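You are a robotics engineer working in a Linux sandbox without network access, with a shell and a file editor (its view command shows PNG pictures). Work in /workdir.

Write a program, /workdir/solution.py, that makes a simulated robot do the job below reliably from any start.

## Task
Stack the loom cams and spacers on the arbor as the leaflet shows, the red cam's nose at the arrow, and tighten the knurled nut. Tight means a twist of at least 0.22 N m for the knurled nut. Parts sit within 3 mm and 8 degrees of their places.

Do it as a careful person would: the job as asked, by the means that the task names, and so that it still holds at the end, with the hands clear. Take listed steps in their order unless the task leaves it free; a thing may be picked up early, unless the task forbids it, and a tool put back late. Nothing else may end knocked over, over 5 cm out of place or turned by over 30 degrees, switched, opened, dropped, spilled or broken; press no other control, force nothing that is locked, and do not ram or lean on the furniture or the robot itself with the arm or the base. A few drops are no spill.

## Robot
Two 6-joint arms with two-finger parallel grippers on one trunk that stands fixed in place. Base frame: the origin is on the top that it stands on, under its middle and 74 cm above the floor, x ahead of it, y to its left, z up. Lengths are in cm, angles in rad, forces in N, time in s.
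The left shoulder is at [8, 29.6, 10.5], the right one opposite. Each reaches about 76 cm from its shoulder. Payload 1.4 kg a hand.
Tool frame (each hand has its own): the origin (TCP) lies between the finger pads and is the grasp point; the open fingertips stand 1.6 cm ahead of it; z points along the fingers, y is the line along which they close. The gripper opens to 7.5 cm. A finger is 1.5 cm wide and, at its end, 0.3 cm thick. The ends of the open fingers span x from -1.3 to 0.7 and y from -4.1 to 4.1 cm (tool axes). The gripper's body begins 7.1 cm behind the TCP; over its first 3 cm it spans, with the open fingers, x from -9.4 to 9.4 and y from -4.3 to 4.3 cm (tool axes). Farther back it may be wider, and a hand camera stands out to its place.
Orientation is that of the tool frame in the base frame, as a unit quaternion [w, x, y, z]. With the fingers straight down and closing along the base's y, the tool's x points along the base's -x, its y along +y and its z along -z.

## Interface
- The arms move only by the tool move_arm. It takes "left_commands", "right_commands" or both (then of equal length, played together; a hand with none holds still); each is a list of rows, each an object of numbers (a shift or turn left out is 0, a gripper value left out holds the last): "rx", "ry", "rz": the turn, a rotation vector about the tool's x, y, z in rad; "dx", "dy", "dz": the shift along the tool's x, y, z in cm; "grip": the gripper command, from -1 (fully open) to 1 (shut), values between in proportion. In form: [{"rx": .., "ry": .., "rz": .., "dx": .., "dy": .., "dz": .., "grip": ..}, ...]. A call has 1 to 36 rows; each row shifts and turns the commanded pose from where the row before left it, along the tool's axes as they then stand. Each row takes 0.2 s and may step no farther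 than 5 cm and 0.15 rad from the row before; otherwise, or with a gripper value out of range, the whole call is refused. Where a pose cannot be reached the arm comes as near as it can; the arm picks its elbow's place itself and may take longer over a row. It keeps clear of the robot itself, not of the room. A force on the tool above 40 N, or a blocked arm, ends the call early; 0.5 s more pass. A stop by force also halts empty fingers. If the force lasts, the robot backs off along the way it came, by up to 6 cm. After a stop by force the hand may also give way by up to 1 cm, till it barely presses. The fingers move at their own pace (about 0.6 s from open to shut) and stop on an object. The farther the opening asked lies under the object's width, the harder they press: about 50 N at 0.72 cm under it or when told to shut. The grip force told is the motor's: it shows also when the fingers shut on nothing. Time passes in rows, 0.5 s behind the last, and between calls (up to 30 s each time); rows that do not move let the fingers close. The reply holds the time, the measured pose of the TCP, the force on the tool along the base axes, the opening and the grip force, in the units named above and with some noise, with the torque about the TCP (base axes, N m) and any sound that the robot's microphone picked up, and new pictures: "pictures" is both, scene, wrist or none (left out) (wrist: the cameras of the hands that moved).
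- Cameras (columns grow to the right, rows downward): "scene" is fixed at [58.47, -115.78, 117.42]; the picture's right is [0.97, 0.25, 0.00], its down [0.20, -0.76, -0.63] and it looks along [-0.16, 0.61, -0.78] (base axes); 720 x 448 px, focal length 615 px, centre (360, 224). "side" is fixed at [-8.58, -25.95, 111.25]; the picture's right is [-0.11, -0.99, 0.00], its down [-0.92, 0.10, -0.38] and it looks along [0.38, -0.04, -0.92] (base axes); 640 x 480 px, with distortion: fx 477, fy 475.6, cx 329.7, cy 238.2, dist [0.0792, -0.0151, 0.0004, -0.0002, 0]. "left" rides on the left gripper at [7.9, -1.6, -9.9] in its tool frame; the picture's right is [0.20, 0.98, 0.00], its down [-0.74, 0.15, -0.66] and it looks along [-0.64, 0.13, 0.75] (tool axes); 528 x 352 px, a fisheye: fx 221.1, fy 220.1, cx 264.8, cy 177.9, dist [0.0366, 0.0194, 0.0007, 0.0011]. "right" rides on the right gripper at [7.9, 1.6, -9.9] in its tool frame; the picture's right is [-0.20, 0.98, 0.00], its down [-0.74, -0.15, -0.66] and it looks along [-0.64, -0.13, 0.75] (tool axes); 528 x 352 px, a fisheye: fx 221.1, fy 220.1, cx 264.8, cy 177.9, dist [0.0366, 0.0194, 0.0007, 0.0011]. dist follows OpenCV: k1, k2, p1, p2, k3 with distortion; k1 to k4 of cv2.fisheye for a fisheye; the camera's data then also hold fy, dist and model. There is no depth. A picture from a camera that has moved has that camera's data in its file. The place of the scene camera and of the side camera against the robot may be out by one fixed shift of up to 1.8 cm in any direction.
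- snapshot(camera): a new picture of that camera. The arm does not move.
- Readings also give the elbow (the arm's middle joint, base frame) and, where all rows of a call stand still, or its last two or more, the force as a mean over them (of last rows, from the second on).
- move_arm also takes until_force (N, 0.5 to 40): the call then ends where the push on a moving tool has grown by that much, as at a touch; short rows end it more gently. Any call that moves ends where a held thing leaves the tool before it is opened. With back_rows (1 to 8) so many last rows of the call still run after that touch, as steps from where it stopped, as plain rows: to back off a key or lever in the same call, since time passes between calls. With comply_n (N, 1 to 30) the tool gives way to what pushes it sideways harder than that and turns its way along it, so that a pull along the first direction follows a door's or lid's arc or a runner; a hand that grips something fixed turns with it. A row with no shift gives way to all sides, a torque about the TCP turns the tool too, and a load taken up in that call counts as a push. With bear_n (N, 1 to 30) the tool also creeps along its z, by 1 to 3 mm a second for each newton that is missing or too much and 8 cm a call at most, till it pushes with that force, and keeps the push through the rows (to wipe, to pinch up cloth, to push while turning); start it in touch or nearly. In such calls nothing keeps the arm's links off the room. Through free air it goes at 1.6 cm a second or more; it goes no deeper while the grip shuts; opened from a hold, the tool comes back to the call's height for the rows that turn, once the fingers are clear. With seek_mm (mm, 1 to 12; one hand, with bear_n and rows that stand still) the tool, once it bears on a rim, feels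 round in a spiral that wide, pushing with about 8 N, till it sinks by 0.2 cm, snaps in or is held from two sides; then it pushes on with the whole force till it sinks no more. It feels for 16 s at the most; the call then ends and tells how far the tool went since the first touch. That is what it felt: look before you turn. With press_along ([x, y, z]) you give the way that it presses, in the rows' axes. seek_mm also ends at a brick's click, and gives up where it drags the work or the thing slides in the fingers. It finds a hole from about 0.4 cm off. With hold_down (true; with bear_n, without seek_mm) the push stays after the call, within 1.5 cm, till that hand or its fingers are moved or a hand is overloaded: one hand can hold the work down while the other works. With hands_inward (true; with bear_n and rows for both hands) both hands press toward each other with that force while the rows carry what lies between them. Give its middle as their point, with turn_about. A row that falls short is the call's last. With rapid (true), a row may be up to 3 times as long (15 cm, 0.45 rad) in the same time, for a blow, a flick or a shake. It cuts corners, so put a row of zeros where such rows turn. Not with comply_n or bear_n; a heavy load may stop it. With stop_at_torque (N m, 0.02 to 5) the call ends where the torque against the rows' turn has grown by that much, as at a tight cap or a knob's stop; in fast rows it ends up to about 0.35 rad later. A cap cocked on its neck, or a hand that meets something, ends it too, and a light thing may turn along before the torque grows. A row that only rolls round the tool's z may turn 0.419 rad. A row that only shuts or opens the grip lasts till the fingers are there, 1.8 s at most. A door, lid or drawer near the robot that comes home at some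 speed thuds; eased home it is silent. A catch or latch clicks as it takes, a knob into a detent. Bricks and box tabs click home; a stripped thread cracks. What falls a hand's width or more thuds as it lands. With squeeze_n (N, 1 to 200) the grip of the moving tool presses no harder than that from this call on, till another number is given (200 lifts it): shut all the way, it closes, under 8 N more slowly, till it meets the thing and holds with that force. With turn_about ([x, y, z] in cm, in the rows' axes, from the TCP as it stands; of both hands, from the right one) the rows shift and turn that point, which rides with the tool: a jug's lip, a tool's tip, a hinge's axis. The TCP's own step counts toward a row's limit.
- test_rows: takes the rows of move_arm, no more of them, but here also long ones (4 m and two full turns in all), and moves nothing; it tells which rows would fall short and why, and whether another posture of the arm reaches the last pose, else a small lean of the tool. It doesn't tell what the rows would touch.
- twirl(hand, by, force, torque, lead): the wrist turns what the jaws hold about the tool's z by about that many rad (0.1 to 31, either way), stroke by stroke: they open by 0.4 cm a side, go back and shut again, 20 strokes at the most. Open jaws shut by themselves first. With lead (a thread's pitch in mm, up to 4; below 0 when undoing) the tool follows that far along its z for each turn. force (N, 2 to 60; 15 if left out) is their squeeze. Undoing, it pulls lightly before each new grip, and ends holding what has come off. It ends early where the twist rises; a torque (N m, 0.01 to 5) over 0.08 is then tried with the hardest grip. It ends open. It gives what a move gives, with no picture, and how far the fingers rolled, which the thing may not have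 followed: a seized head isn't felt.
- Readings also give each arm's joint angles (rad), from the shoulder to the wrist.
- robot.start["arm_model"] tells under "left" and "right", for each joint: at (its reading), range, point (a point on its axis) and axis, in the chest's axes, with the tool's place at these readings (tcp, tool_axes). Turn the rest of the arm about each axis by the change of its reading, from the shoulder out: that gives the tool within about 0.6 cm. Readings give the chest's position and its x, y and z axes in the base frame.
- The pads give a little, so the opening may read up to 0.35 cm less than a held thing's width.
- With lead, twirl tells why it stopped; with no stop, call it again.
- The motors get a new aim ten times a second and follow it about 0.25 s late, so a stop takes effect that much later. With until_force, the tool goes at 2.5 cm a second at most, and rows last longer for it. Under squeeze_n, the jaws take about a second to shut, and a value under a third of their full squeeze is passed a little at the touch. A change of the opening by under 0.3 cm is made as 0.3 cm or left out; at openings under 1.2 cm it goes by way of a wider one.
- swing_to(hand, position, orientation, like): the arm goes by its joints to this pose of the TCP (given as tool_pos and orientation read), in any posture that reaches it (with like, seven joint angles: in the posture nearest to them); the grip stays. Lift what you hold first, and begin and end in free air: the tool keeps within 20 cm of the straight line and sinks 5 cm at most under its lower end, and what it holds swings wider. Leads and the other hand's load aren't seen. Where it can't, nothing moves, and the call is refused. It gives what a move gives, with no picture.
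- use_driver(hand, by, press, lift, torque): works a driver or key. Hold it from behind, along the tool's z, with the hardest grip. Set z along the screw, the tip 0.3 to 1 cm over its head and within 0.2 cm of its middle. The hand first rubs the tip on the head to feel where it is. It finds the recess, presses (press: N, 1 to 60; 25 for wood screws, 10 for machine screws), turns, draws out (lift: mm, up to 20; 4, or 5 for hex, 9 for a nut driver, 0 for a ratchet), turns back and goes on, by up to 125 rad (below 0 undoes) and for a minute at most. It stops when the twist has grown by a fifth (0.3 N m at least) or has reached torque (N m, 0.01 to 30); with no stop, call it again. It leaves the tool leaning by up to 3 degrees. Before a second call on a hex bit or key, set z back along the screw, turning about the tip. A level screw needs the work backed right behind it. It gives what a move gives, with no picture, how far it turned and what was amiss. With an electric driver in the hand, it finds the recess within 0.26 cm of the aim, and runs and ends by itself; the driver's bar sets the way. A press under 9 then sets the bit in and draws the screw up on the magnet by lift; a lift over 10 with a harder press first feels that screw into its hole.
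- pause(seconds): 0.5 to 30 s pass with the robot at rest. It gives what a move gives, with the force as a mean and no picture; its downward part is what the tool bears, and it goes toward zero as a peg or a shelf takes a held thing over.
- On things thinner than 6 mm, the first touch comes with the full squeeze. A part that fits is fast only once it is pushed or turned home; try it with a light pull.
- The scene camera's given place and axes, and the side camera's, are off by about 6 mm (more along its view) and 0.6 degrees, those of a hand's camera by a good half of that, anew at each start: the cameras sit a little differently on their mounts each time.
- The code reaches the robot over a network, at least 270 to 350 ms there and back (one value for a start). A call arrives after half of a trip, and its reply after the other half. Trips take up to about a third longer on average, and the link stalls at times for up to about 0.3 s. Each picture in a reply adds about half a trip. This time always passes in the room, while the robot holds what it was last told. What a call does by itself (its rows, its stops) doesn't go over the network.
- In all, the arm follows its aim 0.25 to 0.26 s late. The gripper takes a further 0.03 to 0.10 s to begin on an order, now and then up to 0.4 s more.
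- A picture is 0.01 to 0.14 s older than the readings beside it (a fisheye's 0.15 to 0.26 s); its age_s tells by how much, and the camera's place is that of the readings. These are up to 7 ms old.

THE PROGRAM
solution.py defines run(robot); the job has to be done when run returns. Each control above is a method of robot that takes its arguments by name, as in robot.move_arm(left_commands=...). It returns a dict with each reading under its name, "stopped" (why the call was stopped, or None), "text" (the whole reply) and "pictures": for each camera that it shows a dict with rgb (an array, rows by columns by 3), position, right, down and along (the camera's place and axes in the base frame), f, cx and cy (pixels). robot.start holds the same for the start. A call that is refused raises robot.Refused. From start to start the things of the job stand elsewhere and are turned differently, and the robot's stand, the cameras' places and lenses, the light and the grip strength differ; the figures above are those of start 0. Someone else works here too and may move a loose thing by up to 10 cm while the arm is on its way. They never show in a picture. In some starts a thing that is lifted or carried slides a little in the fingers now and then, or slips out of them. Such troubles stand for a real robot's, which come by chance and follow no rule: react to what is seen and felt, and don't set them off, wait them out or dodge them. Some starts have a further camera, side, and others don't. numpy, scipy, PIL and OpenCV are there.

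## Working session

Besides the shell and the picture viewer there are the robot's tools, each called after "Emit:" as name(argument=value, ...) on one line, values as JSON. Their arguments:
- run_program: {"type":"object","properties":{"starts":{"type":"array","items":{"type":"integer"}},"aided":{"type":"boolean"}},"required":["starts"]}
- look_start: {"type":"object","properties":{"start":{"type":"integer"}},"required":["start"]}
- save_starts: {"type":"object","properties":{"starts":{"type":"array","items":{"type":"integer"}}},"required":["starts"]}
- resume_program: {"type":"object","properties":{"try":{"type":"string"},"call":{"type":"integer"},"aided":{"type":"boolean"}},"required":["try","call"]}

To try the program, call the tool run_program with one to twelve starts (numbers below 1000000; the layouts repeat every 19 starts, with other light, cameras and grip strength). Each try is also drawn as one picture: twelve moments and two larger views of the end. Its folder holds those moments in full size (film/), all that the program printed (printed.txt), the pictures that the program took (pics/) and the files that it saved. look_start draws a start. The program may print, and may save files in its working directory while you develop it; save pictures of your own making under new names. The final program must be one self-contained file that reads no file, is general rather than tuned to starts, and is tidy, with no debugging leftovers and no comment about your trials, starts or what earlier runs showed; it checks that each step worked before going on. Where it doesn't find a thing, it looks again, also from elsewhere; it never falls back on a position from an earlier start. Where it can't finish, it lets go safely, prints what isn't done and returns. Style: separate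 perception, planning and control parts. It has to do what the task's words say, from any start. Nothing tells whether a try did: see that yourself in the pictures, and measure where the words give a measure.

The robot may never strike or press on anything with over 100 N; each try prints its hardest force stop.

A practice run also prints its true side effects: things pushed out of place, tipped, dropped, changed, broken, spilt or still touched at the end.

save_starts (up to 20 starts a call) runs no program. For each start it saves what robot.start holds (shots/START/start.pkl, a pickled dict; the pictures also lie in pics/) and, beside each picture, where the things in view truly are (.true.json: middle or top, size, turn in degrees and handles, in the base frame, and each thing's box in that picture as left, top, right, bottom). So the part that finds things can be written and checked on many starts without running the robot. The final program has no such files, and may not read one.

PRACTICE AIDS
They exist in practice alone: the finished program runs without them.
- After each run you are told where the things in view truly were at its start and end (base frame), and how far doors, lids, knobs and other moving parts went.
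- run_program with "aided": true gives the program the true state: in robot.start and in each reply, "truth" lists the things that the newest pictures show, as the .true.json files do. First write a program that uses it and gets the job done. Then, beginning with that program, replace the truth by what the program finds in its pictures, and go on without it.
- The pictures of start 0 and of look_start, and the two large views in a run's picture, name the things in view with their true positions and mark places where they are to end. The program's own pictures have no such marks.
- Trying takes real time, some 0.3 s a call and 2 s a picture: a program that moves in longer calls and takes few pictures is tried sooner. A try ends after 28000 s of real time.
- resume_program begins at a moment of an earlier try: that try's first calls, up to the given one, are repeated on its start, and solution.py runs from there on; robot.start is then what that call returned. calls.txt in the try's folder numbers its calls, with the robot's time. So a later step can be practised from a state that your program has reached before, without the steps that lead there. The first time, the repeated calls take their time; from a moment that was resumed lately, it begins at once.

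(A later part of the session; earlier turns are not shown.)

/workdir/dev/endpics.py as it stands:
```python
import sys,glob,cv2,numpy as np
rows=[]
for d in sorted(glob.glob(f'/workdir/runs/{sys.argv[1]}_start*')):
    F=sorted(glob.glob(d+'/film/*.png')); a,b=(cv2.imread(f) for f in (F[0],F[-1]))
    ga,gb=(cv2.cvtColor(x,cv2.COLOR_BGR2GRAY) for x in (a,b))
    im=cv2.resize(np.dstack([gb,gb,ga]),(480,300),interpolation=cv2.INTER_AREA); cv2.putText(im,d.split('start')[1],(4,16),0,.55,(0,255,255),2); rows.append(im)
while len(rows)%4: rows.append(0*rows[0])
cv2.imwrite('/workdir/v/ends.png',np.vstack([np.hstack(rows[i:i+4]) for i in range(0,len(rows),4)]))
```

```bash
cd /workdir && sed -n 1,420p solution.py
```

```text
"""Stack the loom cams and spacers on the arbor as the leaflet shows and tighten the knurled nut.

The file has three parts.  PERCEPTION finds the base plate, the leaflet and the loose parts by fitting their
outlines to the pictures.  PLANNING holds the arm kinematics, the obstacles and the choice of grasps and paths.
CONTROL drives the soft arms by feedback and works through the leaflet's steps, checking each of them.

Lengths are in cm and angles in rad.  A pose is a 4 x 4 matrix.  A part's frame lies in its underside, on its
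bore's axis, with x towards a cam's nose.  The plate's frame lies on the table, under the arbor, with x along
the arrow.
"""
import copy
import itertools
from contextlib import contextmanager
from dataclasses import astuple, dataclass, field, replace

import cv2
import numpy as np
from scipy.ndimage import gaussian_filter1d, maximum_filter
from scipy.sparse.csgraph import dijkstra
from scipy.spatial import ConvexHull
from scipy.spatial.transform import Rotation

DEG = np.pi / 180
UP = np.array([0, 0, 1.0])
HANDS = ("left", "right")


@dataclass(frozen=True)
class Kind:
    """A sort of part: radius of its round body, height, radius (or half width) of its bore."""
    name: str
    radius: float
    height: float
    bore: float
    is_cam: bool = False


RED, YELLOW, GREEN, BLUE = (Kind(f"{colour} cam", 2.3, 1.2, 0.82, is_cam=True)
                            for colour in ("red", "yellow", "green", "blue"))
SPACER = Kind("spacer", 1.7, 1.2, 1.08)
COLLAR = Kind("thrust collar", 2.1, 1.0, 1.07)
NUT = Kind("knurled nut", 1.75, 1.8, 0.5)
UPTURNED_NUT = replace(NUT, bore=0.58)  # it shows the boss and the countersink of its underside
KINDS = (RED, YELLOW, GREEN, BLUE, SPACER, COLLAR, NUT)
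NOSE_CENTRE, NOSE_RADIUS = 3.53, 1.15
FLANK = np.arccos((RED.radius - NOSE_RADIUS) / NOSE_CENTRE)  # the bearing that a cam's straight flank faces
BOSS_RADIUS = 1.42

# The leaflet's steps from the bottom up, with each cam's nose counted anticlockwise from the arrow.
STEPS = ((RED, 0), (SPACER, 0), (YELLOW, 90 * DEG), (SPACER, 0), (GREEN, 180 * DEG), (SPACER, 0),
         (BLUE, 270 * DEG), (COLLAR, 0), (NUT, 0))

PLATE_HALF, PLATE_TOP = (8.415, 5.43), 1.4
HUB_TOP, SHANK_HALF, SHANK_TOP, STUD_TOP = 3.0, 0.7, 12.2, 14.0
LEAFLET_HALF, LEAFLET_HEIGHT, LEAFLET_LEAN = (21, 9.65), 26.5, 30 * DEG
FINGERTIP, FULL_OPENING = 1.6, 7.5


class Trouble(Exception):
    """A step did not work out; the message says what was seen or felt."""


class NotFound(Trouble):
    """A search of the whole bench did not turn up the part."""


# ======================================================================================================================
# Geometry
# ======================================================================================================================

def turn(axis, angle):
    """Rotation matrices about a coordinate axis (0, 1 or 2), for one angle or an array of them."""
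    angle = np.asarray(angle, float)
    i, j = (axis + 1) % 3, (axis + 2) % 3
    matrix = np.zeros(angle.shape + (3, 3))
    matrix[..., axis, axis] = 1
    matrix[..., i, i] = matrix[..., j, j] = np.cos(angle)
    matrix[..., j, i] = np.sin(angle)
    matrix[..., i, j] = -np.sin(angle)
    return matrix


def make_pose(rotation, position):
    rotation = np.asarray(rotation, float)
    pose = np.zeros(rotation.shape[:-2] + (4, 4))
    pose[..., :3, :3], pose[..., :3, 3], pose[..., 3, 3] = rotation, position, 1
    return pose


def flat_pose(x, y, yaw=0.0, z=0.0):
    return make_pose(turn(2, yaw), (x, y, z))


def inverse(pose):
    return np.linalg.inv(pose)


def read_pose(readings, hand):
    w, x, y, z = readings[f"{hand}_orientation"]
    return make_pose(Rotation.from_quat([x, y, z, w]).as_matrix(), readings[f"{hand}_tool_pos"])


def transform(pose, points):
    return np.asarray(points, float) @ np.swapaxes(pose[..., :3, :3], -1, -2) + (
        pose[..., None, :3, 3] if pose.ndim > 2 else pose[:3, 3])


def shifted(pose, offset):
    moved = pose.copy()
    moved[..., :3, 3] += offset
    return moved


def raised(pose, height):
    return shifted(pose, (0, 0, height))


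def displaced(pose, twist):
    """The pose shifted by twist[:3] and turned about its own origin by twist[3:], both along the outer axes."""
    twist = np.asarray(twist, float)
    rotation = Rotation.from_rotvec(twist[..., 3:].reshape(-1, 3)).as_matrix().reshape(twist.shape[:-1] + (3, 3))
    return make_pose(rotation @ pose[..., :3, :3], pose[..., :3, 3] + twist[..., :3])


def twist_between(start, end):
    """The twist for which displaced(start, twist) is end."""
    rotation = Rotation.from_matrix(end[..., :3, :3] @ np.swapaxes(start[..., :3, :3], -1, -2))
    return np.concatenate([end[..., :3, 3] - start[..., :3, 3], rotation.as_rotvec()], -1)


def yaw_of(pose):
    return np.arctan2(pose[..., 1, 0], pose[..., 0, 0])


def tilt_of(pose):
    return np.arccos(np.clip(pose[..., 2, 2], -1, 1))


def length(vectors):
    return np.linalg.norm(vectors, axis=-1)


def gap(a, b):
    """Distance between two poses as seen from above."""
    return length(a[..., :2, 3] - b[..., :2, 3])


def bearing(angle):
    angle = np.asarray(angle, float)
    return np.stack([np.cos(angle), np.sin(angle), 0 * angle], -1)


def arc(radius, z=0.0, centre=(0, 0), start=0.0, end=2 * np.pi, pieces=32):
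    return radius * bearing(np.linspace(start, end, pieces + 1)) + (*centre, z)


def rectangle(left, right, front, back, z=0.0):
    return np.array([(right, front, z), (right, back, z), (left, back, z), (left, front, z), (right, front, z)])


def prism(foot, height):
    return np.vstack([foot, foot + (0, 0, height)])


def rod(start, end, radius):
    """Corner points round a rod with rounded ends."""
    start, axis = np.asarray(start, float), np.subtract(end, start)
    ring = arc(1.04 * radius, pieces=10)
    corners = np.vstack([prism(ring, length(axis)), prism(0.5 * ring - (0, 0, radius), length(axis) + 2 * radius)])
    return start + Rotation.align_vectors([axis], [(0, 0, 1)])[0].apply(corners)


class Solid:
    """The convex hull of some points, as an obstacle or as a thing that hides others."""

    def __init__(self, corners):
        planes = np.unique(ConvexHull(corners).equations.round(6), axis=0)
        self.normals, self.offsets = planes[:, :3].T, planes[:, 3]
        self.low, self.high = np.min(corners, 0), np.max(corners, 0)

    def grown(self, margin):
        solid = copy.copy(self)
        solid.offsets, solid.low, solid.high = self.offsets - margin, self.low - margin, self.high + margin
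        return solid

    def distance(self, points):
        """Never more than the true distance; negative inside."""
        return (points @ self.normals + self.offsets).max(-1)

    def hides(self, eye, points, margin):
        """Whether the solid, grown by the margin, lies between the eye and each point."""
        rays, middle = points - eye, (self.low + self.high) / 2 - eye
        slack = middle @ middle - (length(self.high - self.low) / 2 + margin) ** 2
        hidden = (rays @ middle) ** 2 > slack * np.einsum("...i,...i", rays, rays)
        height, rate = eye @ self.normals + self.offsets - margin, rays[hidden] @ self.normals + 1e-9
        shares = -height / rate
        hidden[hidden] = shares.max(-1, where=rate < 0, initial=0) < shares.min(-1, where=rate > 0, initial=1)
        return hidden


# ======================================================================================================================
# PERCEPTION
# ======================================================================================================================

class View:
    """One picture, scaled so that the table is white, with its camera and the solids that hide parts of it."""
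    GAMMA = 1.6

    def __init__(self, picture, pose, occluders, focus):
        self.lens, self.pose, self.on_hand = picture, pose, picture.get("model") == "fisheye"
        self.occluders = [solid for solid in occluders if solid.distance(self.eye) > 0.5]
        self.image = picture["rgb"].astype(np.float32)
        around = np.stack(np.meshgrid(*[np.arange(-24, 25, 3.0)] * 2, [0.0]), -1).reshape(-1, 3) + (*focus[:2], 0)
        table = around[self.sees(around)]
        white = np.median(self.colours(table) if len(table) > 20 else self.image.reshape(-1, 3), 0)
        self.image = (self.image / np.maximum(white, 1).astype(np.float32)) ** self.GAMMA

    @property
    def eye(self):
        return self.pose[:3, 3]

    @staticmethod
    def told_pose(picture):
        axes = np.array([picture["right"], picture["down"], picture["along"]]).T
        return make_pose(Rotation.from_matrix(axes).as_matrix(), picture["position"])

    def project(self, points):
        x, y, z = np.moveaxis((points - self.eye) @ self.pose[:3, :3], -1, 0)
        k = self.lens.get("dist")
        if self.on_hand:
            out = np.hypot(x, y) + 1e-9
            angle = np.arctan2(out, z)
            scale = angle * np.polyval([*k[::-1], 1], angle ** 2) / out
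            x, y = x * scale, y * scale
        else:
            x, y = x / np.maximum(z, 1e-3), y / np.maximum(z, 1e-3)
            if k is not None:
                r2 = np.minimum(x * x + y * y, 2)
                scale = np.polyval([k[4], k[1], k[0], 1], r2)
                x, y = (x * scale + 2 * k[2] * x * y + k[3] * (r2 + 2 * x * x),
                        y * scale + 2 * k[3] * x * y + k[2] * (r2 + 2 * y * y))
        focal = self.lens["f"], self.lens.get("fy", self.lens["f"])
        return np.stack([x, y], -1) * focal + (self.lens["cx"], self.lens["cy"])

    def frames(self, points):
        """Whether points lie inside the picture."""
        pixels, size = self.project(points), np.array(self.image.shape[1::-1])
        inside = ((pixels > 3) & (pixels < size - 4)).all(-1)
        if self.on_hand:
            inside &= length(pixels - size / 2) < size[0] / 2 - 10
        return inside

    def sees(self, points, margin=0.2):
        seen = self.frames(points)
        for solid in self.occluders:
            seen[seen] = ~solid.hides(self.eye, points[seen], margin)
        return seen

    def behind(self, solids):
        """The same view with more things that hide others."""
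        view = copy.copy(self)
        view.occluders = self.occluders + [solid for solid in solids if solid.distance(self.eye) > 0.5]
        return view

    def sample(self, pixels, image=None):
        image = self.image if image is None else image
        grid = np.clip(pixels, -9, 9999).astype(np.float32).reshape(len(pixels), -1, 2)
        values = cv2.remap(image, grid, None, cv2.INTER_LINEAR, borderMode=cv2.BORDER_REPLICATE)
        return values.reshape(pixels.shape[:-1] + image.shape[2:])

    def colours(self, points):
        return self.sample(self.project(points))

    def pixels_per_cm(self, point):
        return self.lens["f"] / length(point - self.eye)


@dataclass
class Outline:
    """Points on a thing's edges.  Going along an edge, the side that has more of the contrast lies to the left."""
    points: np.ndarray
    tangents: np.ndarray
    contrasts: np.ndarray  # weights of red, green and blue; zeros where any change of colour counts
    walls: np.ndarray  # depth of the wall under a point: where it faces the camera, its foot is the edge

    @classmethod
    def along(cls, corners, contrast=(0, 0, 0), wall=0.0, spacing=0.35):
        points, tangents = [], []
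        for start, step in zip(np.asarray(corners, float), np.diff(corners, axis=0)):
            count = max(1, int(length(step) / spacing))
            points += [start + step * (i + 1) / (count + 1) for i in range(count)]
            tangents += [step / length(step)] * count
        count = len(points)
        return cls(np.array(points), np.array(tangents), np.tile(contrast, (count, 1)), np.full(count, wall))

    def __add__(self, other):
        return Outline(*map(np.concatenate, zip(astuple(self), astuple(other))))

    def moved(self, pose):
        return replace(self, points=transform(pose, self.points), tangents=self.tangents @ pose[:3, :3].T)

    def colourless(self):
        return replace(self, contrasts=0 * self.contrasts)

    def seen_from(self, eye):
        facing = (np.cross(self.tangents, (0, 0, 1)) * (eye - self.points)).sum(1) > 0
        return self.points - np.outer(facing * self.walls, (0, 0, 1))


@dataclass
class Fit:
    """A fitted pose, the share of the outline that is in sight, and the share of that which lies on edges."""
    pose: np.ndarray
    in_sight: float
    support: float
    covariance: np.ndarray


def find_edges(view, points, tangents, contrasts, reach):
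    """For each outline point, the best edge across it within so many pixels: its pixel, normal and strength."""
    pixels = view.project(points)
    along = view.project(points + 0.01 * tangents) - pixels
    along /= length(along)[:, None] + 1e-12
    across = along[:, ::-1] * (-1, 1)
    steps = np.arange(-reach - 3, reach + 3.1, 0.5)
    line = pixels[:, None] + steps[:, None] * across[:, None]
    profile = np.mean([view.sample(line + side * along[:, None]) for side in (-1, 0, 1)], 0)
    slope = -2 * gaussian_filter1d(profile, 1.6, axis=1, order=1)
    strength = np.where(contrasts.any(1)[:, None], (slope * contrasts[:, None]).sum(2), length(slope) / 1.7)
    before, here, after = strength[:, :-2], strength[:, 1:-1], strength[:, 2:]
    steps = steps[1:-1]
    peaks = np.where((here >= before) & (here >= after) & (abs(steps) <= reach + 0.5), here, 0)
    best = np.arange(len(points)), (peaks * np.exp(-0.5 * (steps / reach) ** 2)).argmax(1)
    bend = np.minimum(before[best] - 2 * here[best] + after[best], -1e-6)
    offset = steps[best[1]] + 0.25 * np.clip((before[best] - after[best]) / bend, -2, 2)
    return pixels + offset[:, None] * across, across, peaks[best]


def doubts(*spreads):
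    """The covariance of independent errors."""
    return np.diag(np.square(spreads))


def fit_outline(view, outline, guess, doubt, reach=8.0, start=None):
    """Moves an outline onto the picture's edges.  doubt is the guess's covariance, as a twist in its own axes."""
    nudges, prior = np.vstack([np.zeros(6), 1e-4 * np.eye(6)]), np.linalg.inv(doubt)
    twist = np.zeros(6) if start is None else twist_between(np.eye(4), inverse(guess) @ start)
    for width in [*np.geomspace(max(reach, 2.5), 2, 3 + int(reach / 4)), 2]:
        pose = guess @ displaced(np.eye(4), twist)
        local = outline.seen_from(transform(inverse(pose), view.eye))
        points = transform(pose, local)
        seen = view.sees(points)
        edges, across, strength = find_edges(view, points, outline.tangents @ pose[:3, :3].T, outline.contrasts, width)
        used = seen & (strength > 0.02)
        if used.sum() < 6:
            return Fit(guess, seen.mean(), 0.0, doubt)
        for _ in range(3):
            pixels = view.project(transform(guess @ displaced(np.eye(4), twist + nudges), local[used]))
            misses = ((pixels - edges[used]) * across[used]).sum(-1)
            slopes = (misses[1:] - misses[0]) / 1e-4
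            weights = np.minimum(strength[used] / 0.06, 1) / ((width / 3) ** 2 + 2 * misses[0] ** 2)
            information = (slopes * weights) @ slopes.T + prior
            twist -= np.linalg.solve(information, (slopes * weights) @ misses[0] + prior @ twist)
    support = (abs(misses[0]) < 1.0).sum() / seen.sum()
    return Fit(guess @ displaced(np.eye(4), twist), seen.mean(), support, np.linalg.inv(information))


DARK, PALE, TEAL = (-0.33, -0.33, -0.33), (0.6, 0.1, 0.3), (-1.6, 1.3, 0.3)
TINTS = {RED: (1, -0.5, -0.5), YELLOW: (0.5, 0.5, -1), GREEN: (-0.5, 1, -0.5), BLUE: (-0.5, -0.5, 1),
         SPACER: (0.2, 0, -2), COLLAR: DARK, NUT: (0, 0, 0)}


def rim(kind, z=0.0, inset=0.0):
    """A part's outer edge, anticlockwise."""
    if not kind.is_cam:
        return arc(kind.radius - inset, z)
    back = arc(kind.radius - inset, z, start=FLANK, end=2 * np.pi - FLANK, pieces=28)
    return np.vstack([back, arc(NOSE_RADIUS - inset, z, (NOSE_CENTRE, 0), -FLANK, FLANK, 10), back[:1]])


def part_outline(kind):
    top, bore, tint = kind.height, kind.bore, TINTS.get(kind)
    if kind.is_cam:
        return (Outline.along(rim(kind, top, 0.05), tint)
                + Outline.along(rectangle(-bore, bore, -bore, bore, top)[::-1], tint))
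    if kind.name == NUT.name:
        face = kind.radius if kind is NUT else BOSS_RADIUS
        return Outline.along(arc(face - 0.03, top)) + Outline.along(arc(bore, top, pieces=20), DARK)
    return Outline.along(rim(kind, top, 0.02), tint, top) + Outline.along(arc(bore, top, pieces=20))


def plate_outline():
    """The plate's edge, label, arrow, flange and bolts."""
    (x, y), z = PLATE_HALF, PLATE_TOP
    arrow = [(4.87, -0.5), (6.18, -0.5), (6.18, -1.41), (7.92, 0), (6.18, 1.41), (6.18, 0.5), (4.87, 0.5), (4.87, -0.5)]
    outline = (Outline.along(rectangle(-x, x, -y, y, z - 0.16), TEAL, spacing=0.5)
               + Outline.along(rectangle(-3.515, 3.515, -5.3, -3.59, z)[:4], PALE)
               + Outline.along([(*corner, z) for corner in arrow], PALE)
               + Outline.along(arc(2.565, 1.92), PALE))
    for bolt in itertools.product((-7, 7), (-4, 4)):
        outline += Outline.along(arc(0.5, 1.73, bolt, pieces=10), PALE)
    return outline


def arbor_outline():
    """The shank's edges and the top of the stud."""
    outline = Outline.along(arc(0.4, STUD_TOP, pieces=14))
    for corner in itertools.product((-SHANK_HALF, SHANK_HALF), repeat=2):
        outline += Outline.along([(*corner, HUB_TOP + 0.4), (*corner, SHANK_TOP - 0.5)], spacing=0.7)
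    return outline


def finger_outline():
    """The edges of the open fingers as a hand's camera sees them, in the tool's frame."""
    edge = np.array([(-4.16, 3.75, -4.0), (-0.52, 3.75, 1.23), (0.7, 3.9, 1.6), (0.8, 4.15, -0.2), (0.95, 4.33, -1.94),
                     (1.27, 5.38, -5.3)])
    return Outline.along(edge[::-1], DARK) + Outline.along(edge * (1, -1, 1), DARK)


OUTLINES = {kind: part_outline(kind) for kind in (*KINDS, UPTURNED_NUT)}
```

Emit:
run_program(starts=[114000,114001,114002,114003,114004,114005,114006,114007,114008,114009])

```text
start 114000: the program ran to its end; ended at 1196 s after 591 calls; force stops 0; side effects: none; picture: runs/047_start114000/film.png
truly, at the start (base frame, cm): loom cam middle [31.9, -8.1, 0.6], turned 159.0 degrees; cam spacer middle [14.4, -23.7, 0.6], turned -11.0 degrees; loom cam middle [41.2, -61.2, 0.6], turned -150.0 degrees; cam spacer middle [30.6, 6.9, 0.6], turned 32.0 degrees; loom cam middle [15.4, -8.0, 0.6], turned -93.0 degrees; cam spacer middle [27.5, -41.7, 0.6], turned -22.0 degrees; loom cam middle [52.4, -32.3, 0.6], turned 149.0 degrees; thrust collar middle [67.6, -38.6, 0.5], turned -156.0 degrees; knurled nut middle [62.8, -45.4, 0.9], turned 67.0 degrees; cam leaflet middle [61.1, -5.9, 13.3], turned -41.0 degrees
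truly, at the end (base frame, cm): loom cam middle [34.6, -25.0, 3.6], turned -45.0 degrees; cam spacer middle [33.8, -24.2, 7.2], turned -108.0 degrees; loom cam middle [34.6, -23.3, 6.0], turned 45.0 degrees; cam spacer middle [33.8, -24.2, 9.6], turned -14.0 degrees; loom cam middle [32.9, -23.3, 8.4], turned 135.0 degrees; cam spacer middle [33.8, -24.2, 4.8], turned -9.0 degrees; loom cam middle [32.9, -25.0, 10.8], turned -135.0 degrees; thrust collar middle [33.8, -24.2, 11.9], turned 163.0 degrees; knurled nut middle [33.8, -24.2, 13.3], turned 166.0 degrees; fabric microscope focus knob middle [72.6, 28.5, 28.0], turned to 0.9 degrees (shut 0.0, open 280.0)
truly, parts that move: fabric microscope focus knob turns from 0 (shut) to 280 (open) degrees: 0.9 at the start, 0.9 to 0.9 on the way, 0.9 at the end
Done: all parts are seated on the arbor, and the nut took 0.37 N m.

start 114001: the program ran to its end; ended at 1126 s after 536 calls; force stops 0; side effects: none; picture: runs/047_start114001/film.png
truly, at the start (base frame, cm): loom cam middle [25.7, 24.8, 0.6], turned -15.0 degrees; cam spacer middle [17.6, 27.0, 0.6], turned -36.0 degrees; loom cam middle [9.2, -8.9, 0.6], turned 89.0 degrees; cam spacer middle [33.6, 45.1, 0.6], turned 157.0 degrees; loom cam middle [23.1, 51.7, 0.6], turned -130.0 degrees; cam spacer middle [4.6, 8.3, 0.6], turned 155.0 degrees; loom cam middle [24.4, -0.9, 0.6], turned 77.0 degrees; thrust collar middle [33.1, 4.4, 0.5], turned -1.0 degrees; knurled nut middle [37.1, -11.2, 0.9], turned 157.0 degrees; cam leaflet middle [54.6, 15.2, 13.3], turned -95.0 degrees
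truly, at the end (base frame, cm): loom cam middle [21.8, 12.8, 3.6], turned -92.0 degrees; cam spacer middle [21.8, 14.1, 4.8], turned 4.0 degrees; loom cam middle [23.0, 14.0, 6.0], turned 0.0 degrees; cam spacer middle [21.8, 13.9, 9.6], turned -173.0 degrees; loom cam middle [21.8, 15.2, 8.4], turned 89.0 degrees; cam spacer middle [21.8, 13.9, 7.2], turned -139.0 degrees; loom cam middle [20.6, 14.0, 10.8], turned 180.0 degrees; thrust collar middle [21.7, 14.0, 11.9], turned 29.0 degrees; knurled nut middle [21.8, 14.0, 13.3], turned 167.0 degrees
Step 1: the red cam is not where it was seen.
Done: all parts are seated on the arbor, and the nut took 0.41 N m.

start 114002: the program ran to its end; ended at 1180 s after 551 calls; force stops 0; side effects: none; picture: runs/047_start114002/film.png
truly, at the start (base frame, cm): loom cam middle [28.8, 20.1, 0.6], turned 97.0 degrees; cam spacer middle [6.9, 7.0, 0.6], turned 102.0 degrees; loom cam middle [17.3, -16.1, 0.6], turned 74.0 degrees; cam spacer middle [27.1, 27.3, 0.6], turned 5.0 degrees; loom cam middle [24.4, 35.9, 0.6], turned 80.0 degrees; cam spacer middle [10.1, -1.4, 0.6], turned -44.0 degrees; loom cam middle [22.8, -2.2, 0.6], turned 54.0 degrees; thrust collar middle [32.7, -3.3, 0.5], turned -74.0 degrees; knurled nut middle [31.3, -23.7, 0.9], turned 110.0 degrees; cam leaflet middle [50.9, 6.8, 13.3], turned -86.0 degrees
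truly, at the end (base frame, cm): loom cam middle [16.8, 7.8, 3.6], turned -90.0 degrees; cam spacer middle [16.9, 9.0, 4.8], turned -149.0 degrees; loom cam middle [18.0, 9.0, 6.0], turned 0.0 degrees; cam spacer middle [16.8, 9.0, 9.6], turned -74.0 degrees; loom cam middle [16.8, 10.2, 8.4], turned 90.0 degrees; cam spacer middle [16.8, 9.1, 7.2], turned 49.0 degrees; loom cam middle [15.6, 9.0, 10.8], turned -180.0 degrees; thrust collar middle [16.7, 9.0, 11.9], turned -135.0 degrees; knurled nut middle [16.8, 9.0, 13.3], turned -160.0 degrees
Done: all parts are seated on the arbor, and the nut took 0.40 N m.

start 114003: the program ran to its end; ended at 1224 s after 586 calls; force stops 0; side effects: none; picture: runs/047_start114003/film.png
truly, at the start (base frame, cm): loom cam middle [47.5, 24.0, 0.6], turned 19.0 degrees; cam spacer middle [25.4, 42.2, 0.6], turned -144.0 degrees; loom cam middle [20.7, -9.9, 0.6], turned -125.0 degrees; cam spacer middle [47.5, 40.3, 0.6], turned 166.0 degrees; loom cam middle [44.1, 55.8, 0.6], turned -123.0 degrees; cam spacer middle [29.6, 9.1, 0.6], turned 140.0 degrees; loom cam middle [23.2, 14.4, 0.6], turned 50.0 degrees; thrust collar middle [26.0, 31.2, 0.5], turned -166.0 degrees; knurled nut middle [23.2, -22.0, 0.9], turned -33.0 degrees
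truly, at the end (base frame, cm): loom cam middle [31.6, 21.9, 3.6], turned -135.0 degrees; cam spacer middle [32.4, 22.7, 4.8], turned 61.0 degrees; loom cam middle [33.2, 21.9, 6.0], turned -45.0 degrees; cam spacer middle [32.3, 22.7, 9.6], turned -48.0 degrees; loom cam middle [33.3, 23.6, 8.4], turned 44.0 degrees; cam spacer middle [32.4, 22.7, 7.2], turned -99.0 degrees; loom cam middle [31.5, 23.6, 10.8], turned 134.0 degrees; thrust collar middle [32.3, 22.7, 11.9], turned 175.0 degrees; knurled nut middle [32.4, 22.8, 13.3], turned 112.0 degrees
Step 2: the left arm stopped short: stopped in row 12 (left hand): the held thing left the tool; the commanded pose is now the measured one.
Step 9: the left arm stopped short: stopped in row 13 (left hand): the held thing left the tool; the commanded pose is now the measured one.
Done: all parts are seated on the arbor, and the nut took 0.41 N m.

start 114004: the program ran to its end; ended at 1331 s after 656 calls; force stops 0; side effects: none; picture: runs/047_start114004/film.png
truly, at the start (base frame, cm): loom cam middle [31.8, 12.9, 0.6], turned -145.0 degrees; cam spacer middle [0.8, 8.9, 0.6], turned 9.0 degrees; loom cam middle [26.9, -27.5, 0.6], turned 126.0 degrees; cam spacer middle [28.7, 30.2, 0.6], turned -46.0 degrees; loom cam middle [27.2, 41.7, 0.6], turned -73.0 degrees; cam spacer middle [4.9, -15.4, 0.6], turned -170.0 degrees; loom cam middle [30.2, 1.1, 0.6], turned -78.0 degrees; thrust collar middle [36.0, -9.7, 0.5], turned -43.0 degrees; knurled nut middle [40.1, -32.5, 0.9], turned -72.0 degrees; cam leaflet middle [54.0, 14.7, 13.3], turned -96.0 degrees
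truly, at the end (base frame, cm): loom cam middle [21.8, 2.8, 3.6], turned -90.0 degrees; loom cam middle [23.0, 4.0, 6.0], turned 0.0 degrees; loom cam middle [21.8, 5.2, 8.4], turned 90.0 degrees; loom cam middle [20.6, 4.0, 10.8], turned 180.0 degrees; thrust collar middle [21.7, 4.0, 11.9], turned -172.0 degrees; knurled nut middle [21.8, 4.0, 13.3], turned -71.0 degrees
Done: all parts are seated on the arbor, and the nut took 0.41 N m.

start 114005: the program ran to its end; ended at 1362 s after 719 calls; force stops 0; side effects: none; picture: runs/047_start114005/film.png
truly, at the start (base frame, cm): loom cam middle [33.7, 23.5, 0.6], turned 105.0 degrees; cam spacer middle [39.7, 33.2, 0.6], turned -38.0 degrees; loom cam middle [30.8, -25.1, 0.6], turned 179.0 degrees; cam spacer middle [32.1, 36.0, 0.6], turned 80.0 degrees; loom cam middle [22.5, 28.2, 0.6], turned -140.0 degrees; cam spacer middle [15.4, -0.2, 0.6], turned 157.0 degrees; loom cam middle [36.0, -7.7, 0.6], turned -177.0 degrees; thrust collar middle [13.0, -16.2, 0.5], turned 150.0 degrees; knurled nut middle [44.1, -12.8, 0.9], turned -59.0 degrees; cam leaflet middle [60.3, 2.9, 13.3], turned -91.0 degrees
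truly, at the end (base frame, cm): loom cam middle [26.8, 2.8, 3.6], turned -90.0 degrees; cam spacer middle [26.7, 4.0, 7.2], turned -49.0 degrees; loom cam middle [28.0, 4.0, 6.0], turned 1.0 degrees; cam spacer middle [26.8, 3.9, 9.6], turned 10.0 degrees; loom cam middle [26.8, 5.2, 8.4], turned 90.0 degrees; cam spacer middle [26.7, 4.0, 4.8], turned 105.0 degrees; loom cam middle [25.6, 4.0, 10.8], turned 180.0 degrees; thrust collar middle [26.8, 4.0, 11.9], turned 60.0 degrees; knurled nut middle [26.8, 4.0, 13.3], turned -56.0 degrees
Step 1: the left arm stopped short: stopped in row 36 (left hand): the held thing left the tool; the commanded pose is now the measured one.
Done: all parts are seated on the arbor, and the nut took 0.40 N m.

start 114006: the program ran to its end; ended at 1093 s after 527 calls; force stops 0; side effects: none; picture: runs/047_start114006/film.png
truly, at the start (base frame, cm): loom cam middle [45.9, 28.2, 0.6], turned -161.0 degrees; cam spacer middle [32.2, 35.9, 0.6], turned -102.0 degrees; loom cam middle [6.4, 13.1, 0.6], turned -85.0 degrees; cam spacer middle [60.3, 32.3, 0.6], turned -121.0 degrees; loom cam middle [44.1, 43.8, 0.6], turned -168.0 degrees; cam spacer middle [15.6, 31.6, 0.6], turned 102.0 degrees; loom cam middle [37.3, 8.6, 0.6], turned 65.0 degrees; thrust collar middle [6.0, -10.7, 0.5], turned 131.0 degrees; knurled nut middle [17.4, 3.4, 0.9], turned 118.0 degrees; cam leaflet middle [50.5, -3.7, 13.3], turned -138.0 degrees
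truly, at the end (base frame, cm): loom cam middle [31.6, 21.9, 3.6], turned -135.0 degrees; cam spacer middle [32.3, 22.7, 4.8], turned -79.0 degrees; loom cam middle [33.2, 22.0, 6.0], turned -46.0 degrees; cam spacer middle [32.4, 22.8, 9.6], turned -137.0 degrees; loom cam middle [33.2, 23.7, 8.4], turned 45.0 degrees; cam spacer middle [32.4, 22.8, 7.2], turned -75.0 degrees; loom cam middle [31.6, 23.7, 10.8], turned 135.0 degrees; thrust collar middle [32.3, 22.7, 11.9], turned 14.0 degrees; knurled nut middle [32.4, 22.8, 13.3], turned -10.0 degrees; cam leaflet middle [50.5, -3.7, 13.3], turned -138.0 degrees
Done: all parts are seated on the arbor, and the nut took 0.45 N m.

start 114007: the program ran to its end; ended at 1450 s after 620 calls; force stops 0; side effects: none; picture: runs/047_start114007/film.png
truly, at the start (base frame, cm): loom cam middle [29.3, 35.3, 0.6], turned -41.0 degrees; cam spacer middle [18.1, 36.6, 0.6], turned -113.0 degrees; loom cam middle [20.8, -8.6, 0.6], turned 113.0 degrees; cam spacer middle [40.8, 46.0, 0.6], turned -14.0 degrees; loom cam middle [14.3, 47.8, 0.6], turned 33.0 degrees; cam spacer middle [14.1, -0.5, 0.6], turned -143.0 degrees; loom cam middle [28.8, 1.1, 0.6], turned 90.0 degrees; thrust collar middle [22.6, -26.4, 0.5], turned 92.0 degrees; knurled nut middle [13.2, -19.9, 0.9], turned -159.0 degrees; cam leaflet middle [54.9, 18.0, 13.3], turned -88.0 degrees
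truly, at the end (base frame, cm): loom cam middle [21.8, 12.8, 3.6], turned -90.0 degrees; cam spacer middle [21.8, 14.0, 7.2], turned -124.0 degrees; loom cam middle [23.0, 14.0, 6.0], turned 0.0 degrees; cam spacer middle [21.8, 14.0, 9.6], turned 37.0 degrees; loom cam middle [21.8, 15.2, 8.4], turned 89.0 degrees; loom cam middle [20.6, 14.0, 10.8], turned -180.0 degrees; thrust collar middle [21.7, 14.0, 11.9], turned -37.0 degrees; knurled nut middle [21.8, 14.0, 13.3], turned 37.0 degrees
Done: all parts are seated on the arbor, and the nut took 0.42 N m.

start 114008: the program ran to its end; ended at 1371 s after 602 calls; force stops 0; side effects: none; picture: runs/047_start114008/film.png
truly, at the start (base frame, cm): loom cam middle [34.0, 39.2, 0.6], turned -105.0 degrees; cam spacer middle [24.4, 33.6, 0.6], turned -119.0 degrees; loom cam middle [8.5, -13.4, 0.6], turned 7.0 degrees; cam spacer middle [37.7, 53.6, 0.6], turned -133.0 degrees; loom cam middle [12.9, 50.1, 0.6], turned -63.0 degrees; cam spacer middle [22.7, 7.2, 0.6], turned -135.0 degrees; loom cam middle [42.1, 9.4, 0.6], turned 129.0 degrees; thrust collar middle [37.6, -10.2, 0.5], turned 153.0 degrees; knurled nut middle [28.9, -14.9, 0.9], turned -61.0 degrees; cam leaflet middle [59.9, 24.6, 13.3], turned -93.0 degrees
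truly, at the end (base frame, cm): loom cam middle [26.8, 17.8, 3.6], turned -90.0 degrees; cam spacer middle [26.7, 19.0, 9.6], turned -60.0 degrees; loom cam middle [28.0, 19.0, 6.0], turned 0.0 degrees; cam spacer middle [26.8, 19.0, 7.2], turned 167.0 degrees; loom cam middle [26.8, 20.2, 8.4], turned 89.0 degrees; loom cam middle [25.6, 19.0, 10.8], turned 180.0 degrees; thrust collar middle [26.8, 19.0, 11.9], turned 171.0 degrees; knurled nut middle [26.8, 19.0, 13.3], turned 127.0 degrees
Done: all parts are seated on the arbor, and the nut took 0.35 N m.

start 114009: the program ran to its end; ended at 1199 s after 557 calls; force stops 0; side effects: none; picture: runs/047_start114009/film.png
truly, at the start (base frame, cm): loom cam middle [36.6, 13.1, 0.6], turned -39.0 degrees; cam spacer middle [29.5, 22.3, 0.6], turned -61.0 degrees; loom cam middle [34.1, -14.3, 0.6], turned 153.0 degrees; cam spacer middle [34.8, 39.5, 0.6], turned -37.0 degrees; loom cam middle [15.6, 43.0, 0.6], turned 92.0 degrees; cam spacer middle [7.9, -8.9, 0.6], turned -154.0 degrees; loom cam middle [22.6, -5.7, 0.6], turned 176.0 degrees; thrust collar middle [15.8, 5.3, 0.5], turned 153.0 degrees; knurled nut middle [33.8, -28.3, 0.9], turned 176.0 degrees; cam leaflet middle [60.1, 4.3, 13.3], turned -96.0 degrees
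truly, at the end (base frame, cm): loom cam middle [26.8, 7.8, 3.6], turned -91.0 degrees; cam spacer middle [26.8, 9.0, 4.8], turned -60.0 degrees; loom cam middle [28.0, 9.0, 6.0], turned 0.0 degrees; cam spacer middle [26.8, 9.0, 9.6], turned -25.0 degrees; loom cam middle [26.8, 10.2, 8.4], turned 90.0 degrees; cam spacer middle [26.8, 9.0, 7.2], turned -93.0 degrees; loom cam middle [25.6, 9.0, 10.8], turned 180.0 degrees; thrust collar middle [26.8, 9.1, 11.9], turned -57.0 degrees; knurled nut middle [26.8, 9.0, 13.3], turned 33.0 degrees
Done: all parts are seated on the arbor, and the nut took 0.45 N m.
```

```bash
cd /workdir && export OMP_NUM_THREADS=1 OPENBLAS_NUM_THREADS=1 && python dev/endpics.py 047 && ls runs/047_start114000
```

```text
calls.txt
film
film.png
pics
printed.txt
solution.py
```

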